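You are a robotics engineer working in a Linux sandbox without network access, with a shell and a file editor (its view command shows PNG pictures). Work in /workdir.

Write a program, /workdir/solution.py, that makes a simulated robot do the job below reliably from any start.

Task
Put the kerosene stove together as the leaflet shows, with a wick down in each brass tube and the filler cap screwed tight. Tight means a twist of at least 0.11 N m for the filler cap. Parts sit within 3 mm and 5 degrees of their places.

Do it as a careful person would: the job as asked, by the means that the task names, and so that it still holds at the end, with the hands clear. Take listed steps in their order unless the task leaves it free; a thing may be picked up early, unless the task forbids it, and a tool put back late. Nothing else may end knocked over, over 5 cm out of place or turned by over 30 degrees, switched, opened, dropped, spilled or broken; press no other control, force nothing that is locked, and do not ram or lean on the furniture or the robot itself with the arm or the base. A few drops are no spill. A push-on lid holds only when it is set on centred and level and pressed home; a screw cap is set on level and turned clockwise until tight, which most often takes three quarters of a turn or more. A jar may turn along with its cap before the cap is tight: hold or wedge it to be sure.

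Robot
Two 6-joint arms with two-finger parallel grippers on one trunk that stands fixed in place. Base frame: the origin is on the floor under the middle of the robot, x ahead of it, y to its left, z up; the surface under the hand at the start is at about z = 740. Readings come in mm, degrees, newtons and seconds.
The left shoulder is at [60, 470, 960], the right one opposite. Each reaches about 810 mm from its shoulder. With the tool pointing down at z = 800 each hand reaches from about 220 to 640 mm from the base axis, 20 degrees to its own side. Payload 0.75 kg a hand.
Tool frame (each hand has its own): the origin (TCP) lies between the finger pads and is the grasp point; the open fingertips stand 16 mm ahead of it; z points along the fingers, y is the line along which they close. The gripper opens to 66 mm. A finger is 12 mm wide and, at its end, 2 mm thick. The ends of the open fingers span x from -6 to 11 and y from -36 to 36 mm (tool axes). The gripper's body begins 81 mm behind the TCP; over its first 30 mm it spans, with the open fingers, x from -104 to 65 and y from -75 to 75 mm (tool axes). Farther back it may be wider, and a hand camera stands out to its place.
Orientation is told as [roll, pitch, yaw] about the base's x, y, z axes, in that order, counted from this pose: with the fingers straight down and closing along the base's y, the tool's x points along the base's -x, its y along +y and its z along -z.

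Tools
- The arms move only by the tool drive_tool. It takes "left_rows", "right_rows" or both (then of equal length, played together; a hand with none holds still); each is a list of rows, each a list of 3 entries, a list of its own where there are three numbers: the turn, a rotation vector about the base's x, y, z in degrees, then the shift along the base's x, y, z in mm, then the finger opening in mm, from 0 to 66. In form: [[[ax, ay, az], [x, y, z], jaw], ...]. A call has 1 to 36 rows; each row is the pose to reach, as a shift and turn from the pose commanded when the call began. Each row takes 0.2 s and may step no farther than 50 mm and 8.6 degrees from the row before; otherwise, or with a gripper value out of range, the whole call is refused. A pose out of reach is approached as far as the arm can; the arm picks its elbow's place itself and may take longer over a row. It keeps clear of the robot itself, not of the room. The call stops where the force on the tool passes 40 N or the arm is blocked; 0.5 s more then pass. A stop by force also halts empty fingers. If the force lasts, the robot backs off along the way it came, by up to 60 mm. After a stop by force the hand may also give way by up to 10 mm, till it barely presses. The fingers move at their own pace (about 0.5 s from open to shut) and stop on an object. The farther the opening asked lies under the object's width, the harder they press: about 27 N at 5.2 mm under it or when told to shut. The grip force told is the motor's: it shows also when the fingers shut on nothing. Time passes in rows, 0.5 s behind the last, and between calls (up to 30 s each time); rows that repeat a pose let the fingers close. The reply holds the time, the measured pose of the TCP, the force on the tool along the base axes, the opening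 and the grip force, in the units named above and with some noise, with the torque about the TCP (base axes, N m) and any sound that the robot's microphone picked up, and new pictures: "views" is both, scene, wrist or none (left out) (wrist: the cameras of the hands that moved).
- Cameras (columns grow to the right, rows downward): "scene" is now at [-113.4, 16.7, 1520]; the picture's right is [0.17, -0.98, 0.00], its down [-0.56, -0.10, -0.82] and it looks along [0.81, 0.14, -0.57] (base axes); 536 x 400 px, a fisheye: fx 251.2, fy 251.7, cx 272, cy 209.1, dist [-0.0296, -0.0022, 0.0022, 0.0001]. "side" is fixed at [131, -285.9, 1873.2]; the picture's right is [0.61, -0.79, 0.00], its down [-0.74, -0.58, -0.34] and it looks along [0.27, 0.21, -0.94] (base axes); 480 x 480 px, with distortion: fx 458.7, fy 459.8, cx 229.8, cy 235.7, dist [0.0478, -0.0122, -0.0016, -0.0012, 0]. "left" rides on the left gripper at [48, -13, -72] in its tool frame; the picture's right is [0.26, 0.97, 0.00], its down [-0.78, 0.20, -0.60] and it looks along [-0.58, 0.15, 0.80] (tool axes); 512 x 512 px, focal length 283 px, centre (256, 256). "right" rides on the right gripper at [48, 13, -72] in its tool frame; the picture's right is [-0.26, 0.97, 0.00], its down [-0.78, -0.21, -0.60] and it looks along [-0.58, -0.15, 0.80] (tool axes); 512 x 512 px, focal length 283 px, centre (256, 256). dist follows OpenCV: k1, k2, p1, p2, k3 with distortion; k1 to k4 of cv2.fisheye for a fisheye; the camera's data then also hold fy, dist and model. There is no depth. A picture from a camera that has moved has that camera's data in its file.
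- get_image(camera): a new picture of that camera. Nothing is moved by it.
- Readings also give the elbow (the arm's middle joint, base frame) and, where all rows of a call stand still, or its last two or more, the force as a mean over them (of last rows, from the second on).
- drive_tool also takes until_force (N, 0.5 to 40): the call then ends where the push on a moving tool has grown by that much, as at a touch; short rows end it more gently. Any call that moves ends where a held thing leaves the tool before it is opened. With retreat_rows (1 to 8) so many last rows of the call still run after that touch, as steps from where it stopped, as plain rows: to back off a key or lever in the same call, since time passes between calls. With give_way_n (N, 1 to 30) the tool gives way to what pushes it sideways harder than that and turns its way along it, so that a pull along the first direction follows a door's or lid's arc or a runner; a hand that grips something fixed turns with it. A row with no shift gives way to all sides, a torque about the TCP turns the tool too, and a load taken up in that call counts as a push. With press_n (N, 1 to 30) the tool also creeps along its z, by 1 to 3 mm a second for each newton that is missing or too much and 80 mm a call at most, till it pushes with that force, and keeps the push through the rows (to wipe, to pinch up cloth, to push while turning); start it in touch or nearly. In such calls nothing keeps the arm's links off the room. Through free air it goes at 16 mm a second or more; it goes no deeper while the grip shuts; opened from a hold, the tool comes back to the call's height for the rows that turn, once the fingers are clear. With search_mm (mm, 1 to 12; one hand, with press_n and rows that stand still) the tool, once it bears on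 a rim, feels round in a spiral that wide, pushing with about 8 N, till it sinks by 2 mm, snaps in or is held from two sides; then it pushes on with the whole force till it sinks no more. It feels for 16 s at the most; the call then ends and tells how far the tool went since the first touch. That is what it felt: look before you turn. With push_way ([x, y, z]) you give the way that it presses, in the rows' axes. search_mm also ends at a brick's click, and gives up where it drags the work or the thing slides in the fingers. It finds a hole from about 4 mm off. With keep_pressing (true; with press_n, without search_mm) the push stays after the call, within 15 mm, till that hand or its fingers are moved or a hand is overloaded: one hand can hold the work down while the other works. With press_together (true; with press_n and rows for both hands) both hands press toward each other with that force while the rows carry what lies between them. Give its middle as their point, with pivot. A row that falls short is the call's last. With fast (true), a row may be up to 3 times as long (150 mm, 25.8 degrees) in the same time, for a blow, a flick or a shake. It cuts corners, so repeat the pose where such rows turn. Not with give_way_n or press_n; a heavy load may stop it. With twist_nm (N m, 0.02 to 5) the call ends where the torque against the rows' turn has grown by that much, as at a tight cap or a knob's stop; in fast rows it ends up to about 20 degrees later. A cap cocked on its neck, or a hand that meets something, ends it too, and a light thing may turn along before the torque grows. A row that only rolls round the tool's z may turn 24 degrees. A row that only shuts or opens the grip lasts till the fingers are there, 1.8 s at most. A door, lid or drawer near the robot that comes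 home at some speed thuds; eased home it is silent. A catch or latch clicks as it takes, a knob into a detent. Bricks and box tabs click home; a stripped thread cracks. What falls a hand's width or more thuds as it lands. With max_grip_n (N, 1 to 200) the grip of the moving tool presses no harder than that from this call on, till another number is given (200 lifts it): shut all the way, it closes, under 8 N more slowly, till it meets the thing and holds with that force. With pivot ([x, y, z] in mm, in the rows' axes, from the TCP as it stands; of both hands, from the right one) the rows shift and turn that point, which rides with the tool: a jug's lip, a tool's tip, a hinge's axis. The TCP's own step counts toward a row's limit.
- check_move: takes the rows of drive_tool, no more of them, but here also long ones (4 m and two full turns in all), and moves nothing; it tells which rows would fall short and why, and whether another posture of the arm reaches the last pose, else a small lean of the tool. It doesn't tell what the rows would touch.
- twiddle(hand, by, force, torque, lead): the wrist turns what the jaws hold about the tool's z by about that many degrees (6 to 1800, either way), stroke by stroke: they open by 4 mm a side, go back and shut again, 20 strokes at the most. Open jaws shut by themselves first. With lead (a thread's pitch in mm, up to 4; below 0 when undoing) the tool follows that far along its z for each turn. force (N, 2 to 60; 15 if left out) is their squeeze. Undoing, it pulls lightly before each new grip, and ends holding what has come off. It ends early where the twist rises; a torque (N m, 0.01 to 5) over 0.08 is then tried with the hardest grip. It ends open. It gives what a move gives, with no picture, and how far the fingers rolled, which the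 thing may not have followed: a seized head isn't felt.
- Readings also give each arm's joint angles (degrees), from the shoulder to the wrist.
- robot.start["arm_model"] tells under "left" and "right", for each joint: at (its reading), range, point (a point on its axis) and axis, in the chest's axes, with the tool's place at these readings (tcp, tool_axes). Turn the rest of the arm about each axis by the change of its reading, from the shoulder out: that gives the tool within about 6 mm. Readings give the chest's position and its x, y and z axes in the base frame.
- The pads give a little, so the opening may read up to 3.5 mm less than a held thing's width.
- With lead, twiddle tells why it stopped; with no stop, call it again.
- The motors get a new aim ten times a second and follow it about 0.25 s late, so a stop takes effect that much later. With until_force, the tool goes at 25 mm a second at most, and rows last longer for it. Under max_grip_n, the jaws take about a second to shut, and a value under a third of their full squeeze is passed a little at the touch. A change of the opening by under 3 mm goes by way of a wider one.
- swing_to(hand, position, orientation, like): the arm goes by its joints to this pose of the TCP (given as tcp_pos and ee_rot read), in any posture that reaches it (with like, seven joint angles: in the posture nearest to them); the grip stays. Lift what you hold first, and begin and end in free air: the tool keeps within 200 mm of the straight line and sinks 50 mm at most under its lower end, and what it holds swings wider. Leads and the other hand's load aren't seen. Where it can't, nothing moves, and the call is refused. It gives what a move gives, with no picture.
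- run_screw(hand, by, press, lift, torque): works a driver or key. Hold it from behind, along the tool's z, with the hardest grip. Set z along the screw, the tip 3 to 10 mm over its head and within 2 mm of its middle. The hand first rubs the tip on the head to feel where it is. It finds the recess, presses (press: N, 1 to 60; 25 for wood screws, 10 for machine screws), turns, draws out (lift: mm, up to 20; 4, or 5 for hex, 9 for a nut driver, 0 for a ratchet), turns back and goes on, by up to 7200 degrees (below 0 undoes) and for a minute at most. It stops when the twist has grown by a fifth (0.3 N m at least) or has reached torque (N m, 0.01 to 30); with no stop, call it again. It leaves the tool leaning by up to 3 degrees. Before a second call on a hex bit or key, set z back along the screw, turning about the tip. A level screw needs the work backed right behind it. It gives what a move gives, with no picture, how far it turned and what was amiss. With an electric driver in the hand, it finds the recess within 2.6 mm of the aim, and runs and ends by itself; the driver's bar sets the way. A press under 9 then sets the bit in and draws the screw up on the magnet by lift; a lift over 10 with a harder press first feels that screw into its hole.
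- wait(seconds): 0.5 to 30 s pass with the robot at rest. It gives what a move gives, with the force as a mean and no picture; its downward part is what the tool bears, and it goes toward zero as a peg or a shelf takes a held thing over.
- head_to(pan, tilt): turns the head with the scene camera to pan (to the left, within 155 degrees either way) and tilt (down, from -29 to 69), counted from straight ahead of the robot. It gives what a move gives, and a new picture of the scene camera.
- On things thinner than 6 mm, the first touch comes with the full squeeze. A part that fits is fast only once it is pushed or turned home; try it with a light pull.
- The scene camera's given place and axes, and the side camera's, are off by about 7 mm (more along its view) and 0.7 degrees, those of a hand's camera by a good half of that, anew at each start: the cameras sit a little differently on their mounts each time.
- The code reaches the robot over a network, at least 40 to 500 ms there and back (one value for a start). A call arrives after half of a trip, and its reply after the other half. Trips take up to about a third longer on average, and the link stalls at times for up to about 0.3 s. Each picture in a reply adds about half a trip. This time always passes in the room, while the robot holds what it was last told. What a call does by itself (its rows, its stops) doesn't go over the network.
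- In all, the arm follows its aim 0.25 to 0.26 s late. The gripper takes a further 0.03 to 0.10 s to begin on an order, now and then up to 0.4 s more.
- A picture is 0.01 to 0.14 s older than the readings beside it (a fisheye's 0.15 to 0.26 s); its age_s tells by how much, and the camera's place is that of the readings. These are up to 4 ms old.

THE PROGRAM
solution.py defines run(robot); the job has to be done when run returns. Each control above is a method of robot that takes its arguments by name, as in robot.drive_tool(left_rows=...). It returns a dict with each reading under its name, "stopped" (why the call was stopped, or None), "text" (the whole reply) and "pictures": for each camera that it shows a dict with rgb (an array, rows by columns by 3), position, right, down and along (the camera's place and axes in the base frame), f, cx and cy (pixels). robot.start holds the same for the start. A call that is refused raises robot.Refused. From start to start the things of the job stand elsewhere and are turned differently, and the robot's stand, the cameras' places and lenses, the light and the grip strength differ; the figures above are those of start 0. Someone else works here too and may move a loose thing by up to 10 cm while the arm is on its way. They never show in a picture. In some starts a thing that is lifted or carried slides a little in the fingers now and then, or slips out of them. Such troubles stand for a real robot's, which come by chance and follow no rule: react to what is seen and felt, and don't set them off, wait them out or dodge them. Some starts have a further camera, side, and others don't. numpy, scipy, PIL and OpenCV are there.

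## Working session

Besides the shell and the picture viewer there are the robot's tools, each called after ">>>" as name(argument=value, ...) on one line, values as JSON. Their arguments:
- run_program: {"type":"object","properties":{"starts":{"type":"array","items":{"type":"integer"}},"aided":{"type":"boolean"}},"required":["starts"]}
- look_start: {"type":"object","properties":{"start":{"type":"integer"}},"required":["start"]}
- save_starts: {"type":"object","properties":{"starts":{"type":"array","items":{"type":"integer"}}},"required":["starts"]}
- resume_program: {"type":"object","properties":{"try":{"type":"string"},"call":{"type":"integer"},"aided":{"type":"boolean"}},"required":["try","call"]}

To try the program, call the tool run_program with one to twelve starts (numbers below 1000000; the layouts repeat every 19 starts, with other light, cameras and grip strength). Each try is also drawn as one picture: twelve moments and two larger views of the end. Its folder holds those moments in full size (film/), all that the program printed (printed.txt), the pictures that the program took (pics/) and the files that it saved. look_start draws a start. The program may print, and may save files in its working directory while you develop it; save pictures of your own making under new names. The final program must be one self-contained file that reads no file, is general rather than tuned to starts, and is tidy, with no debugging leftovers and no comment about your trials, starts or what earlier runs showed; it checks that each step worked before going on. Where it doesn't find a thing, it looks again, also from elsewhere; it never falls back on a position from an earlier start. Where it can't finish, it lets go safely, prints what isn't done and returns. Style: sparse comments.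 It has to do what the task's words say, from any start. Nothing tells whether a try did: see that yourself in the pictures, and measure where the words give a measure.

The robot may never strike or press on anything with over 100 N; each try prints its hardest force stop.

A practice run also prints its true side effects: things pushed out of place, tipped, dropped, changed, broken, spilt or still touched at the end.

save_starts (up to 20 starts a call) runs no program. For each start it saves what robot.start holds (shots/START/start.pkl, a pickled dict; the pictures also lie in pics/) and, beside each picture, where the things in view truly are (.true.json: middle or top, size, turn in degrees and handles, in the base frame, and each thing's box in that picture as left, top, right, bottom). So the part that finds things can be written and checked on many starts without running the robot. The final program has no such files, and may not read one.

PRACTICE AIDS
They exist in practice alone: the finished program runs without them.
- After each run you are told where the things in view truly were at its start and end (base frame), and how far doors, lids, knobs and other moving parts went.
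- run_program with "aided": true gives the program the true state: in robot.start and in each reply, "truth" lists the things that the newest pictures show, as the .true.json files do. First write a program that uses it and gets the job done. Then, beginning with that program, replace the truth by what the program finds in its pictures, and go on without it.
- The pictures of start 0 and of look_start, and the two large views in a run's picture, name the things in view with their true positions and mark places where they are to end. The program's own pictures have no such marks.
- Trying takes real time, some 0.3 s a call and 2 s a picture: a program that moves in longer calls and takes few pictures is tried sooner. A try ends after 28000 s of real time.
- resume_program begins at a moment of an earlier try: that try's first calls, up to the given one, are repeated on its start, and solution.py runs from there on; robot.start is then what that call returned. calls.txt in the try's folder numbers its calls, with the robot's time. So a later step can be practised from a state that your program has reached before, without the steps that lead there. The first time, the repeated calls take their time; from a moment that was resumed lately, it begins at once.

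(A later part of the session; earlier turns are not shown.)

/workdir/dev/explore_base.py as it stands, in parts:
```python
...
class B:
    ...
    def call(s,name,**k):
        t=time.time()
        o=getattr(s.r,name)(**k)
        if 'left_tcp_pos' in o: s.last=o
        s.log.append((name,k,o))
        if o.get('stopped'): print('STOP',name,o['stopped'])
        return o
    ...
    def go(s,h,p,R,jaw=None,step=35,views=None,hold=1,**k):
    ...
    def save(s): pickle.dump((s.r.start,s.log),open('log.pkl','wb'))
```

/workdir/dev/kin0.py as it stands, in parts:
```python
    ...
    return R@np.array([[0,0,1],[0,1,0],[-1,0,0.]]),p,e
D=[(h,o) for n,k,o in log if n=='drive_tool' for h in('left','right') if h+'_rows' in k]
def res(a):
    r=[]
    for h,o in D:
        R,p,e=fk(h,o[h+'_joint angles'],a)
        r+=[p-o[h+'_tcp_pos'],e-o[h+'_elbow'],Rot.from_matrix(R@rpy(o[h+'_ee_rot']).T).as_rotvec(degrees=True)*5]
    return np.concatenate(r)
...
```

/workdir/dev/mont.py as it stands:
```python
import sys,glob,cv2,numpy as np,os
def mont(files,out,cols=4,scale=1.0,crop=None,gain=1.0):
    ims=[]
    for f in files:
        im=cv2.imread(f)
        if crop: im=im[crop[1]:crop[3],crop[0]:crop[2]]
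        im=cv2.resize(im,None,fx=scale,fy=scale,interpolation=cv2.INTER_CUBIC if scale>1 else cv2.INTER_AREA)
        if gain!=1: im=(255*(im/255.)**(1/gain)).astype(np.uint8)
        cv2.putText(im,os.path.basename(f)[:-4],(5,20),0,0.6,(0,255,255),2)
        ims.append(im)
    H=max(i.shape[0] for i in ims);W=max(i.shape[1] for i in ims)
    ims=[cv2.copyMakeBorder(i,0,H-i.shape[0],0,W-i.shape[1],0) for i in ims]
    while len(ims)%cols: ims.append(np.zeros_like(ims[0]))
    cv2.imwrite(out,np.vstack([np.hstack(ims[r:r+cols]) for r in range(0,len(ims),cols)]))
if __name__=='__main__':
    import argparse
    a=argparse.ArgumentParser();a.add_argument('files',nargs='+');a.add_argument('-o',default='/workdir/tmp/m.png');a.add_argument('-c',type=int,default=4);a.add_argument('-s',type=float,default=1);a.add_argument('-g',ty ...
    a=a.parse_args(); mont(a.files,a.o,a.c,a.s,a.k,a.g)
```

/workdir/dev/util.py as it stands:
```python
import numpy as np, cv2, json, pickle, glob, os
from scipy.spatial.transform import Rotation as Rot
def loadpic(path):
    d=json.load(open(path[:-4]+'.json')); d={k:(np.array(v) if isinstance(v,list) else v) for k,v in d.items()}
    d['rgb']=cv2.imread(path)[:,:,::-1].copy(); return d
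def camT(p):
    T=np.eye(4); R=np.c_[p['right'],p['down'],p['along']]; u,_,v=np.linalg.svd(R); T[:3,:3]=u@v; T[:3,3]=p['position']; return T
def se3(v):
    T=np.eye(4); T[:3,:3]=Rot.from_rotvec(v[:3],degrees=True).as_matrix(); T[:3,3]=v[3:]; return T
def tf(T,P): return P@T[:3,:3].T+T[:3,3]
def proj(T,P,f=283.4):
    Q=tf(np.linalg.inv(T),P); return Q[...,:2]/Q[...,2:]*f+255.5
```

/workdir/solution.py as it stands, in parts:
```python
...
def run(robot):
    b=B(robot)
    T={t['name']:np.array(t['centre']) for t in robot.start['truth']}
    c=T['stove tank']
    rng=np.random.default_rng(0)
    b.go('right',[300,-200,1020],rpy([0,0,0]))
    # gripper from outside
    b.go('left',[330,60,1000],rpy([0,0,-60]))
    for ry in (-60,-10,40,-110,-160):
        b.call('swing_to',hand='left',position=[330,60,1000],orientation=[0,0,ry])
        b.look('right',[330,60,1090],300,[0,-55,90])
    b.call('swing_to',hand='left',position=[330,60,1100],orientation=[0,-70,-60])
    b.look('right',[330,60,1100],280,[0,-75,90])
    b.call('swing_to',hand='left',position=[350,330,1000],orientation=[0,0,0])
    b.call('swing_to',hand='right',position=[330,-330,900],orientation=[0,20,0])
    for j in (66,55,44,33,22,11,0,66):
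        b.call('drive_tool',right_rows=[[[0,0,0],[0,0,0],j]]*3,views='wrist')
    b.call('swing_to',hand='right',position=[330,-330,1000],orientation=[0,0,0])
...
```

View /workdir/tmp/m.png

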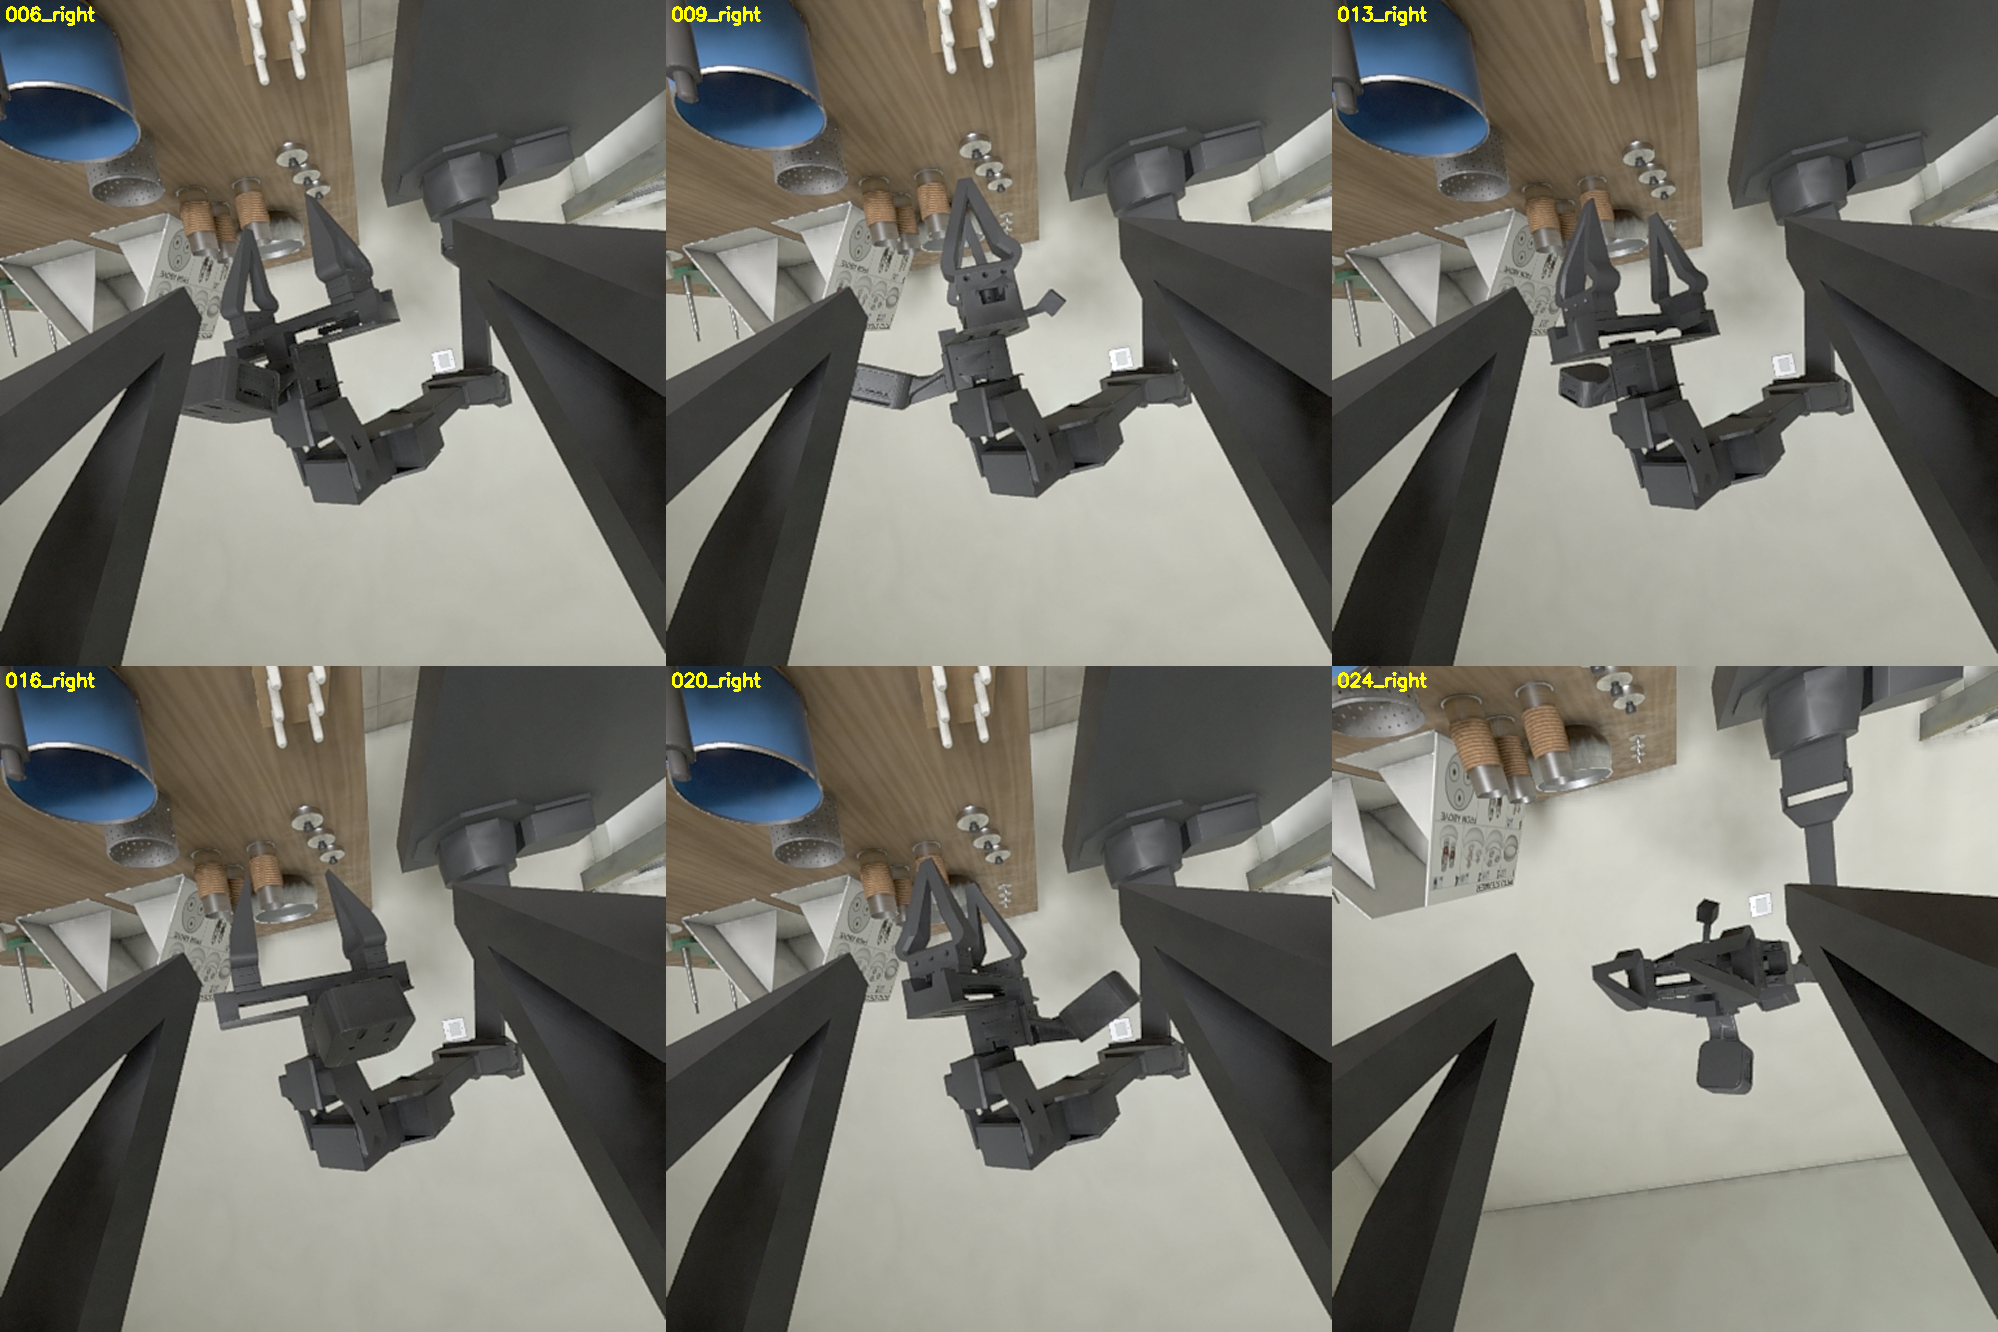

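```bash
cd /workdir/dev; cat > kin.py <<'E'
import numpy as np
from scipy.spatial.transform import Rotation as Rot
R0=np.diag([-1.,1,-1])
def rpy(r): return Rot.from_euler('xyz',r,degrees=True).as_matrix()@R0
E=lambda ax,d:Rot.from_euler(ax,d,degrees=True).as_matrix()
TL=np.array([[0,0,1],[0,1,0],[-1,0,0.]])
def fk(h,q):
    s=1 if h=='right' else -1
    R=E('z',s*q[0])@E('y',q[1]); p=np.array([60,-s*470,960.])+R@[59.55,0,300]
    R=R@E('y',q[2]-90); p=p+R@[300,0,0]
    R=R@E('x',s*q[3])@E('y',q[4])@E('x',s*q[5]); p=p+R@[199.7,0,0]
    return R@TL,p
def jac(h,q):
    R,p=fk(h,q);J=[]
    for i in range(6):
        d=np.array(q,float);d[i]+=1e-3;R2,p2=fk(h,d);J.append(np.r_[p2-p,Rot.from_matrix(R2@R.T).as_rotvec(degrees=True)]/1e-3)
    return np.array(J).T
def ik(h,R,p,q):
    q=np.array(q,float)
    for i in range(8):
        R1,p1=fk(h,q); q+=np.linalg.solve(jac(h,q),np.r_[p-p1,Rot.from_matrix(R@R1.T).as_rotvec(degrees=True)])
    return q
def q6(o,h): return np.delete(np.array(o[h+'_joint angles']),2)
E
cat > fr.py <<'E'
from util import *; from kin import *
np.set_printoptions(precision=2,suppress=True,linewidth=200)
st,log=pickle.load(open('/workdir/runs/004_start0/log.pkl','rb'))
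h='right';known=False;rows=[]
for i,(n,k,o) in enumerate(log):
    if n=='swing_to' and k['hand']==h: Rc,pc=rpy(k['orientation']),np.array(k['position'],float);known=True
    elif n=='drive_tool' and known and h+'_rows' in k:
        w,d,j=k[h+'_rows'][-1]; Rc=Rot.from_rotvec(w,degrees=True).as_matrix()@Rc; pc=pc+d
    elif n!='wait': continue
    if not known: continue
    q=q6(o,h); qm=ik(h,rpy(o[h+'_ee_rot']),np.array(o[h+'_tcp_pos']),q); qc=ik(h,Rc,pc,q)
    rows.append(np.r_[i,qc,qm,o[h+'_force']])
    if i<50: print(i,n[:5],round(o['clock'],1),'cmd-meas q',qc-qm,'p',pc-o[h+'_tcp_pos'],o[h+'_force'])
A=np.array(rows)
W,H=900,220; im=np.full((H*6,W*2,3),255,np.uint8)
for c,(a,b) in enumerate(((10,72),(72,134))):
  for j in range(6):
    B=A[a:b]; m=B[:,1+j].mean(); s=90/max(np.abs(B[:,1+j]-m).max(),np.abs(B[:,7+j]-m).max())
    for col,v in (((0,0,255),B[:,1+j]),((255,0,0),B[:,7+j])):
        pts=np.c_[c*W+10+np.arange(len(v))*14,j*H+110-(v-m)*s].astype(int); cv2.polylines(im,[pts],False,col,1)
        for p in pts: cv2.circle(im,tuple(map(int,p)),2,col,-1)
    e=B[:,1+j]-B[:,7+j]
    cv2.putText(im,f'j{j} range {90/s:.2f} err {e.min():.2f} {e.max():.2f}',(c*W+5,j*H+15),0,0.5,(0,0,0),1)
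cv2.imwrite('/workdir/tmp/m.png',im)
E
python3 fr.py
```

```text
21 swing 29.9 cmd-meas q [-0.34 -0.38 -0.69 -0.03  0.01  0.3 ] p [5.1 0.1 4.3] [-3.1, -0.9, 0.2]
22 drive 31.2 cmd-meas q [-0.29 -0.41 -0.65 -0.04 -0.    0.26] p [4.8 0.2 4.3] [-3.1, -0.6, -0.9]
23 drive 32.7 cmd-meas q [-0.29 -0.39 -0.68  0.09  0.07  0.23] p [4.6 0.6 4.4] [-0.8, 0.2, -0.5]
24 drive 34.1 cmd-meas q [-0.29 -0.43 -0.63  0.15  0.03  0.11] p [4.4 0.7 4.4] [-2.4, -0.2, -0.2]
25 drive 35.6 cmd-meas q [-0.2  -0.42 -0.63 -0.05  0.2   0.05] p [3.9 0.3 4.5] [-1.0, -0.6, -0.3]
26 drive 37.4 cmd-meas q [-0.22 -0.49 -0.56  0.01  0.17 -0.07] p [3.6 0.3 4.6] [-1.2, 0.8, 0.7]
27 drive 38.9 cmd-meas q [-0.2  -0.46 -0.6   0.14  0.24 -0.08] p [3.4 0.8 4.7] [-1.9, -1.0, -0.1]
28 drive 40.3 cmd-meas q [-0.18 -0.49 -0.53  0.09  0.22  0.04] p [3.1 0.6 4.6] [0.1, 0.4, -0.9]
29 drive 42.0 cmd-meas q [-0.13 -0.46 -0.55 -0.06  0.16  0.03] p [3.4 0.5 4.4] [-0.8, -0.4, 0.1]
30 swing 43.3 cmd-meas q [ 0.17 -1.17 -0.2  -0.02  0.02  0.18] p [-0.3  0.8  7.2] [2.6, 1.1, 0.6]
31 swing 44.9 cmd-meas q [ 0.1  -0.45 -1.02  0.18 -0.43 -0.56] p [ 2.9  4.5 10.6] [-2.6, -2.9, -1.2]
32 wait 46.5 cmd-meas q [ 0.09 -0.6  -0.77  0.2  -0.04 -0.57] p [ 1.1  2.9 10.1] [-2.3, -0.8, -0.1]
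33 drive 47.7 cmd-meas q [ 0.09 -0.63 -0.77  0.16 -0.05 -0.5 ] p [ 1.16  2.83 10.42] [-1.5, -1.4, -0.5]
34 wait 50.3 cmd-meas q [ 0.08 -0.66 -0.74  0.16 -0.05 -0.52] p [ 1.16  2.63 10.52] [-1.1, -0.5, -0.2]
35 drive 51.6 cmd-meas q [ 0.21 -0.35 -1.28 -0.1   0.2  -0.31] p [ 2.    3.87 10.77] [-2.8, -3.4, -1.0]
36 drive 52.8 cmd-meas q [ 0.28 -1.65 -0.44 -0.21 -0.02  0.28] p [-0.4   2.09 17.33] [4.0, 3.5, 1.6]
37 drive 54.0 cmd-meas q [ 0.05 -1.12 -0.78  0.1  -0.12 -0.49] p [ 1.69  2.59 15.12] [-0.7, -1.2, -0.5]
38 drive 55.2 cmd-meas q [-0.18 -0.86 -1.35 -0.03  0.34 -0.2 ] p [ 3.96  1.29 15.8 ] [-1.9, -2.2, -1.5]
39 drive 56.5 cmd-meas q [-0.29 -1.14 -0.96 -0.01  0.23 -0.28] p [ 3.61 -0.34 15.96] [-1.2, -1.2, -0.1]
40 wait 59.1 cmd-meas q [-0.24 -1.1  -0.94 -0.03  0.18 -0.22] p [ 3.41  0.06 15.56] [-1.5, -0.7, -2.1]
41 drive 60.3 cmd-meas q [-0.42 -1.95  0.11  0.21 -0.45 -0.44] p [ 2.06 -2.32 17.41] [3.9, 3.0, -0.1]
42 drive 61.5 cmd-meas q [-0.33 -0.63 -0.74  0.13 -0.3  -0.24] p [ 4.2   0.13 10.55] [-3.8, -3.0, -0.7]
43 drive 62.7 cmd-meas q [ 0.01 -1.63  0.12 -0.19 -0.24  0.33] p [-0.11 -0.86 14.52] [4.0, 2.5, 1.4]
44 drive 64.0 cmd-meas q [ 0.48 -1.99 -0.02 -0.26 -0.34  0.76] p [-2.26  2.67 18.61] [4.1, 2.5, 0.4]
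45 drive 65.2 cmd-meas q [ 0.18 -1.94 -0.1  -0.44  0.04  0.72] p [-0.99 -0.57 18.15] [4.2, 3.0, 0.5]
46 wait 67.8 cmd-meas q [ 0.18 -1.86 -0.21 -0.44  0.07  0.71] p [-0.69 -0.37 18.05] [4.2, 3.9, 0.5]
47 drive 69.0 cmd-meas q [ 0.25 -0.35 -1.24 -0.03 -0.06  0.12] p [ 1.44  4.3  10.59] [-3.7, -2.8, -1.3]
48 drive 70.2 cmd-meas q [-0.02 -2.2   0.28  0.39 -0.59  0.14] p [-1.12  0.55 19.18] [4.9, 4.1, 0.6]
49 drive 71.5 cmd-meas q [ 0.2  -2.19  0.2   0.07 -0.52  0.26] p [-1.67  1.36 19.39] [4.0, 4.4, 1.0]
```

View /workdir/tmp/m.png

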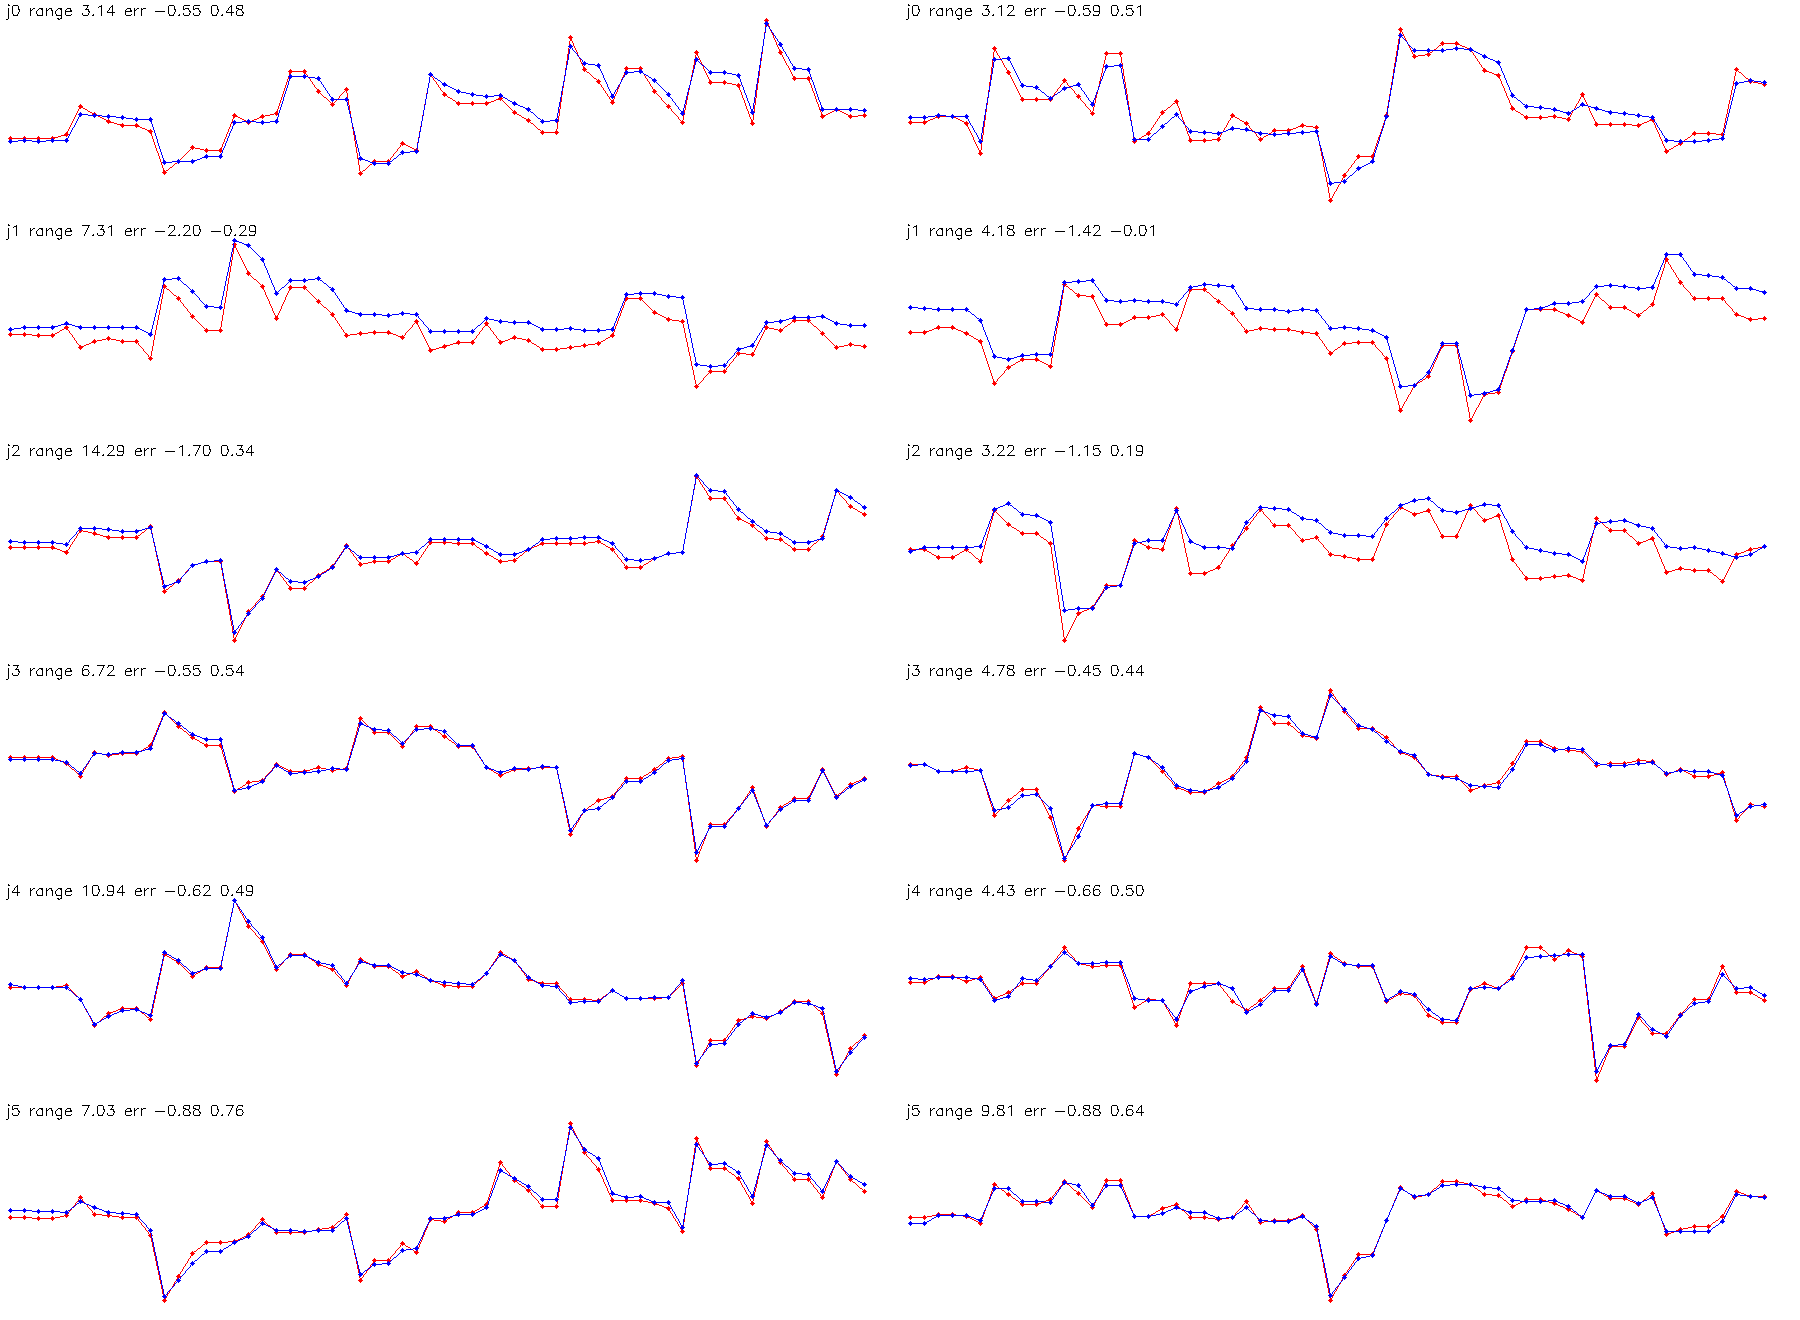

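```bash
cd /workdir; python3 dev/mont.py $(ls runs/004*/pics/*right.png | sed -n '8p;10p;12p;13p') -g 1.6 -c 4 -s 1; ls runs/004*/pics/*right.png | tr '\n' ' '; python3 - <<'E'
import pickle
st,log=pickle.load(open('/workdir/runs/004_start0/log.pkl','rb'))
print([(o['right_opening'],o['right_grip_force']) for n,k,o in log[22:30]])
E
```

```text
runs/004_start0/pics/000_right.png runs/004_start0/pics/006_right.png runs/004_start0/pics/009_right.png runs/004_start0/pics/013_right.png runs/004_start0/pics/016_right.png runs/004_start0/pics/020_right.png runs/004_start0/pics/024_right.png runs/004_start0/pics/028_right.png runs/004_start0/pics/029_right.png runs/004_start0/pics/030_right.png runs/004_start0/pics/031_right.png runs/004_start0/pics/033_right.png runs/004_start0/pics/034_right.png runs/004_start0/pics/035_right.png runs/004_start0/pics/036_right.png [(65.8, 0.2), (54.8, 0.0), (43.8, 0.1), (33.2, 0.1), (22.2, 0.0), (11.1, 0.1), (0.0, 21.2), (65.9, 0.1)]
```

View /workdir/tmp/m.png

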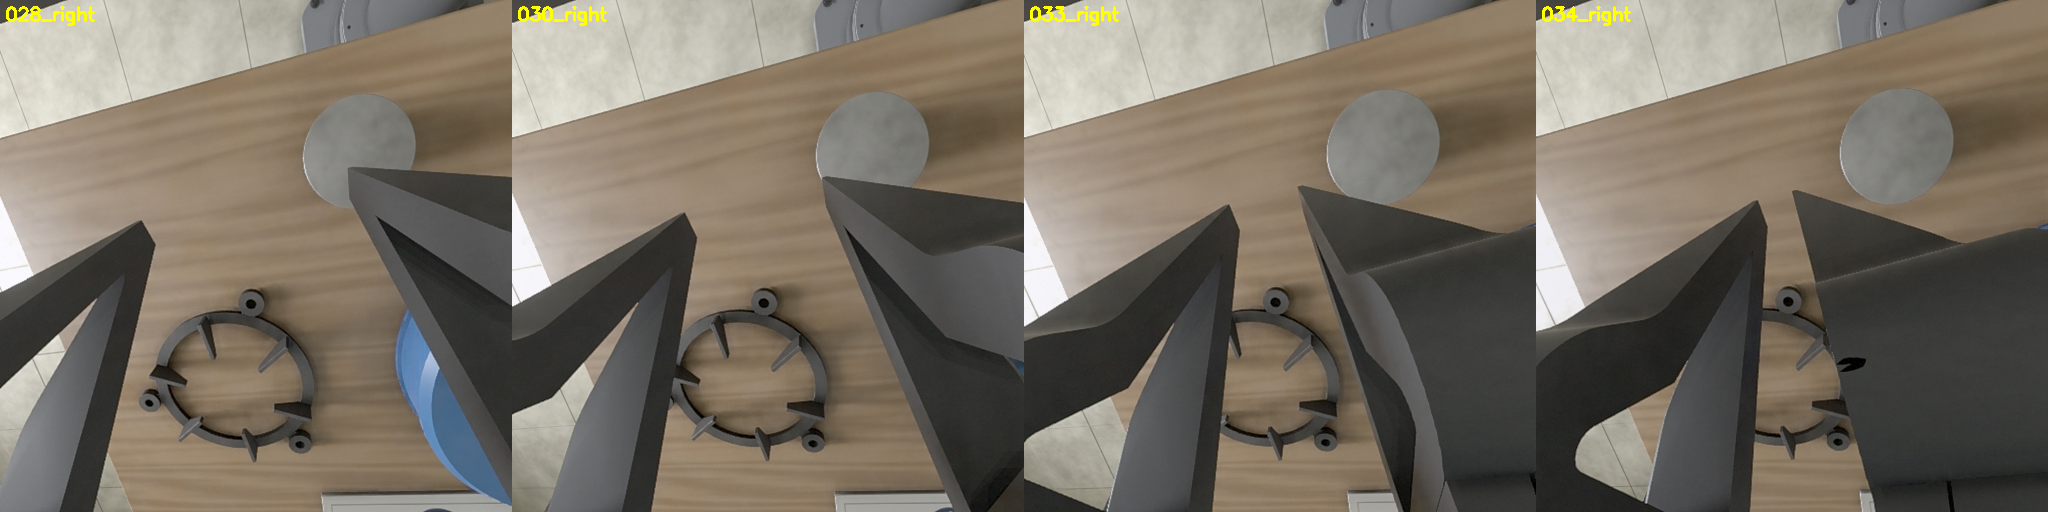

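```bash
cd /workdir; cat dev/explore_base.py > solution.py; cat >> solution.py <<'E'
def run(robot):
    b=B(robot)
    def tank(): return [(t['centre'],t['yaw'],t['tilt']) for t in b.call('get_image',camera='scene')['truth'] if t['name']=='stove tank']
    def rep(s): print(s,b.last['right_tcp_pos'],b.last['right_ee_rot'],b.last['right_force'],b.last['right_torque'],b.last['right_opening'],b.last['right_grip_force'],tank())
    b.go('right',[453,-222,1010],rpy([0,0,0]))
    b.go('right',[453,-222,910],rpy([0,0,0]),views='wrist',step=20); rep('at')
    b.call('drive_tool',right_rows=[[[0,0,0],[0,0,0],0]]*4,views='wrist'); rep('shut')
    for i in range(4):
        b.call('drive_tool',right_rows=[[[0,0,0],[-3*k,4*k,0],0] for k in (1,2,3,4,4,4)]); rep('drag')
    for i in range(3):
        b.call('drive_tool',right_rows=[[[0,0,0],[0,0,2*k],0] for k in (1,2,3,4,4,4)]); rep('lift')
    b.call('drive_tool',right_rows=[[[0,0,0],[0,0,-6*k],0] for k in (1,2,3,4,4,4)]); rep('down')
    b.call('drive_tool',right_rows=[[[0,0,0],[0,0,0],50]]*4); rep('open')
    b.call('drive_tool',right_rows=[[[0,0,0],[0,0,30*k],50] for k in (1,2,3,4)]); rep('up')
    b.save()
E
```

```text
(no output)
```

>>> run_program(starts=[0], aided=true)

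```text
start 0: the program ran to its end; ended at 26 s after 25 calls; force stops 0; side effects: none; picture: runs/005_start0/film.png
truly, at the start (base frame, mm): stove tank middle [490.0, -139.0, 841.0], turned -84.0 degrees; stove wick middle [290.0, 169.0, 774.0], turned -100.0 degrees; stove wick middle [283.0, 134.0, 774.0], turned -100.0 degrees; stove wick middle [277.0, 98.0, 774.0], turned -100.0 degrees; stove wick middle [329.0, 162.0, 774.0], turned -100.0 degrees; stove wick middle [322.0, 127.0, 774.0], turned -100.0 degrees; stove wick middle [316.0, 91.0, 774.0], turned -100.0 degrees; narrow pierced sleeve middle [306.0, -282.0, 776.0], turned 105.0 degrees; wide pierced sleeve middle [571.0, 276.0, 778.0], turned 58.0 degrees; heat shield middle [520.0, 105.0, 786.0], turned -96.0 degrees; pan support middle [483.0, -401.0, 751.0], turned 66.0 degrees; filler cap middle [338.0, 27.0, 748.0], turned 170.0 degrees; wick block middle [303.0, 130.0, 753.0], turned -100.0 degrees; tube cap middle [344.0, 436.0, 755.0], turned -90.0 degrees; steaming tube middle [455.0, 510.0, 802.0], turned -90.0 degrees; steaming tube middle [560.0, 480.0, 802.0], turned -90.0 degrees
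truly, at the end (base frame, mm): stove tank middle [467.0, -94.0, 841.0], turned -101.0 degrees; stove wick middle [290.0, 169.0, 774.0], turned -100.0 degrees; stove wick middle [283.0, 134.0, 774.0], turned -100.0 degrees; stove wick middle [277.0, 98.0, 774.0], turned -100.0 degrees; stove wick middle [329.0, 162.0, 774.0], turned -100.0 degrees; stove wick middle [322.0, 127.0, 774.0], turned -100.0 degrees; stove wick middle [316.0, 91.0, 774.0], turned -100.0 degrees; narrow pierced sleeve middle [306.0, -282.0, 776.0], turned 105.0 degrees; wide pierced sleeve middle [571.0, 276.0, 778.0], turned 58.0 degrees; heat shield middle [520.0, 105.0, 786.0], turned -96.0 degrees; pan support middle [483.0, -401.0, 751.0], turned 66.0 degrees; filler cap middle [338.0, 27.0, 748.0], turned 170.0 degrees; wick block middle [303.0, 130.0, 753.0], turned -100.0 degrees; tube cap middle [344.0, 436.0, 755.0], turned -90.0 degrees; steaming tube middle [455.0, 510.0, 802.0], turned -90.0 degrees; steaming tube middle [560.0, 480.0, 802.0], turned -90.0 degrees
at [454.1, -220.2, 915.8] [0.6, -0.6, 0.2] [-0.7, 0.2, 1.8] [-0.04, 0.02, -0.08] 65.8 0.0 [([490.0, -139.0, 841.0], -84.0, 0)]
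shut [454.3, -220.1, 915.0] [0.6, -0.6, 0.2] [1.3, 1.2, 7.5] [0.16, 0.15, -0.01] 14.9 27.6 [([490.0, -139.0, 841.0], -84.0, 0)]
drag [454.1, -219.8, 915.0] [0.1, -1.1, -1.0] [5.4, -2.7, 6.9] [0.28, 0.11, 0.07] 14.9 27.4 [([490.0, -139.0, 841.0], -84.0, 0)]
drag [441.0, -202.1, 914.6] [0.0, -1.0, -1.0] [3.4, -3.6, 4.9] [0.18, -0.03, -0.02] 14.9 27.1 [([484.0, -124.0, 841.0], -88.0, 0)]
drag [427.9, -185.3, 914.5] [-0.1, -0.9, -0.8] [1.6, -3.0, 4.5] [0.26, -0.05, 0.05] 14.9 26.4 [([478.0, -111.0, 841.0], -92.0, 0)]
drag [414.4, -168.8, 914.4] [-0.1, -0.9, -0.6] [0.1, -4.9, 4.2] [0.26, -0.03, 0.05] 14.9 27.1 [([471.0, -99.0, 841.0], -97.0, 0)]
lift [409.9, -167.5, 914.5] [-0.4, -0.1, -0.4] [-0.9, -3.1, -5.2] [0.33, -0.17, -0.04] 14.9 26.9 [([469.0, -99.0, 841.0], -99.0, 0)]
lift [404.3, -162.6, 917.4] [-0.6, 0.6, 0.1] [-2.2, -2.1, -10.8] [0.36, -0.09, -0.03] 14.9 26.6 [([465.0, -97.0, 842.0], -101.0, 1)]
lift [404.3, -161.9, 922.8] [-0.8, 1.0, 0.1] [-1.0, -1.5, -10.9] [0.3, -0.07, 0.01] 14.7 26.8 [([464.0, -98.0, 845.0], -101.0, 2)]
down [406.5, -160.7, 915.2] [-0.2, 0.0, 0.2] [-1.7, -2.0, 7.9] [0.12, 0.21, 0.03] 14.6 26.9 [([467.0, -94.0, 841.0], -101.0, 0)]
open [408.4, -159.2, 914.2] [0.4, -0.7, 0.2] [0.4, 0.0, 1.0] [0.05, -0.03, -0.02] 49.5 0.1 [([467.0, -94.0, 841.0], -101.0, 0)]
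up [408.6, -158.7, 1018.8] [-0.9, 0.7, 0.1] [-0.4, -0.1, -1.2] [0.03, -0.01, -0.01] 49.5 0.0 [([467.0, -94.0, 841.0], -101.0, 0)]
```

```bash
cd /workdir; sed -i 's/for i in range(4):/for i in range(8):/; s/\[-3\*k,4\*k,0\]/[-3.5*k,2.5*k,0]/; s/for i in range(3):/for i in range(0):/; s/\[0,0,-6\*k\]/[0,0,0]/' solution.py
```

```text
(no output)
```

>>> run_program(starts=[0], aided=true)

```text
start 0: the program ran to its end; ended at 28 s after 27 calls; force stops 0; side effects: none; picture: runs/006_start0/film.png
truly, at the start (base frame, mm): stove tank middle [490.0, -139.0, 841.0], turned -84.0 degrees; stove wick middle [290.0, 169.0, 774.0], turned -100.0 degrees; stove wick middle [283.0, 134.0, 774.0], turned -100.0 degrees; stove wick middle [277.0, 98.0, 774.0], turned -100.0 degrees; stove wick middle [329.0, 162.0, 774.0], turned -100.0 degrees; stove wick middle [322.0, 127.0, 774.0], turned -100.0 degrees; stove wick middle [316.0, 91.0, 774.0], turned -100.0 degrees; narrow pierced sleeve middle [306.0, -282.0, 776.0], turned 105.0 degrees; wide pierced sleeve middle [571.0, 276.0, 778.0], turned 58.0 degrees; heat shield middle [520.0, 105.0, 786.0], turned -96.0 degrees; pan support middle [483.0, -401.0, 751.0], turned 66.0 degrees; filler cap middle [338.0, 27.0, 748.0], turned 170.0 degrees; wick block middle [303.0, 130.0, 753.0], turned -100.0 degrees; tube cap middle [344.0, 436.0, 755.0], turned -90.0 degrees; steaming tube middle [455.0, 510.0, 802.0], turned -90.0 degrees; steaming tube middle [560.0, 480.0, 802.0], turned -90.0 degrees
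truly, at the end (base frame, mm): stove tank middle [435.0, -102.0, 841.0], turned -114.0 degrees; stove wick middle [290.0, 169.0, 774.0], turned -100.0 degrees; stove wick middle [283.0, 134.0, 774.0], turned -100.0 degrees; stove wick middle [277.0, 98.0, 774.0], turned -100.0 degrees; stove wick middle [329.0, 162.0, 774.0], turned -100.0 degrees; stove wick middle [322.0, 127.0, 774.0], turned -100.0 degrees; stove wick middle [316.0, 91.0, 774.0], turned -100.0 degrees; narrow pierced sleeve middle [306.0, -282.0, 776.0], turned 105.0 degrees; wide pierced sleeve middle [571.0, 276.0, 778.0], turned 58.0 degrees; heat shield middle [520.0, 105.0, 786.0], turned -96.0 degrees; pan support middle [483.0, -401.0, 751.0], turned 66.0 degrees; filler cap middle [338.0, 27.0, 748.0], turned 170.0 degrees; wick block middle [303.0, 130.0, 753.0], turned -100.0 degrees; tube cap middle [344.0, 436.0, 755.0], turned -90.0 degrees; steaming tube middle [455.0, 510.0, 802.0], turned -90.0 degrees; steaming tube middle [560.0, 480.0, 802.0], turned -90.0 degrees
at [454.1, -220.2, 915.8] [0.6, -0.6, 0.2] [-0.7, 0.2, 1.8] [-0.04, 0.02, -0.08] 65.8 0.0 [([490.0, -139.0, 841.0], -84.0, 0)]
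shut [454.3, -220.1, 915.0] [0.6, -0.6, 0.2] [1.2, 1.4, 7.4] [0.16, 0.15, -0.01] 14.9 27.6 [([490.0, -139.0, 841.0], -84.0, 0)]
drag [452.4, -220.0, 915.1] [0.5, -1.8, -0.8] [7.1, -0.9, 5.3] [0.16, -0.13, -0.03] 14.9 27.3 [([490.0, -139.0, 841.0], -84.0, 0)]
drag [441.4, -217.0, 914.6] [0.2, -1.2, -1.6] [7.0, -2.2, 5.5] [0.25, 0.02, -0.06] 14.7 27.3 [([483.0, -138.0, 841.0], -87.0, 0)]
drag [423.1, -202.5, 914.4] [0.1, -1.0, -0.8] [5.6, -1.2, 5.1] [0.13, 0.05, 0.09] 14.7 27.0 [([473.0, -128.0, 841.0], -93.0, 0)]
drag [410.1, -193.9, 913.9] [0.0, -0.9, -1.0] [4.5, -2.8, 5.3] [0.21, -0.03, 0.07] 14.7 27.0 [([466.0, -124.0, 841.0], -97.0, 0)]
drag [395.0, -182.3, 913.8] [0.0, -0.9, -0.9] [5.4, -1.0, 5.8] [0.15, 0.04, 0.0] 14.7 26.9 [([458.0, -117.0, 841.0], -102.0, 0)]
drag [383.0, -172.8, 913.6] [0.0, -1.0, -1.3] [5.2, -2.1, 3.9] [0.22, 0.05, -0.04] 14.5 27.1 [([451.0, -112.0, 841.0], -105.0, 0)]
drag [369.5, -162.5, 913.4] [-0.1, -1.0, -1.2] [5.3, -1.1, 3.4] [0.14, 0.03, -0.01] 14.7 26.8 [([443.0, -107.0, 841.0], -110.0, 0)]
drag [356.6, -152.0, 913.3] [-0.1, -1.0, -1.2] [6.5, -2.1, 4.6] [0.2, 0.0, -0.03] 14.7 26.9 [([435.0, -102.0, 841.0], -114.0, 0)]
down [356.5, -152.0, 913.3] [0.0, -1.1, -1.2] [6.0, -1.1, 5.0] [0.16, 0.03, -0.02] 14.7 27.2 [([435.0, -102.0, 841.0], -114.0, 0)]
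open [344.9, -142.8, 911.8] [0.1, -0.7, 0.4] [1.1, 0.7, 0.6] [-0.07, 0.01, 0.0] 49.9 0.1 [([435.0, -102.0, 841.0], -114.0, 0)]
up [344.8, -142.4, 1023.0] [-0.9, 0.2, 0.3] [-0.3, 0.9, -1.5] [0.02, -0.02, 0.02] 49.9 0.1 [([435.0, -102.0, 841.0], -114.0, 0)]
```

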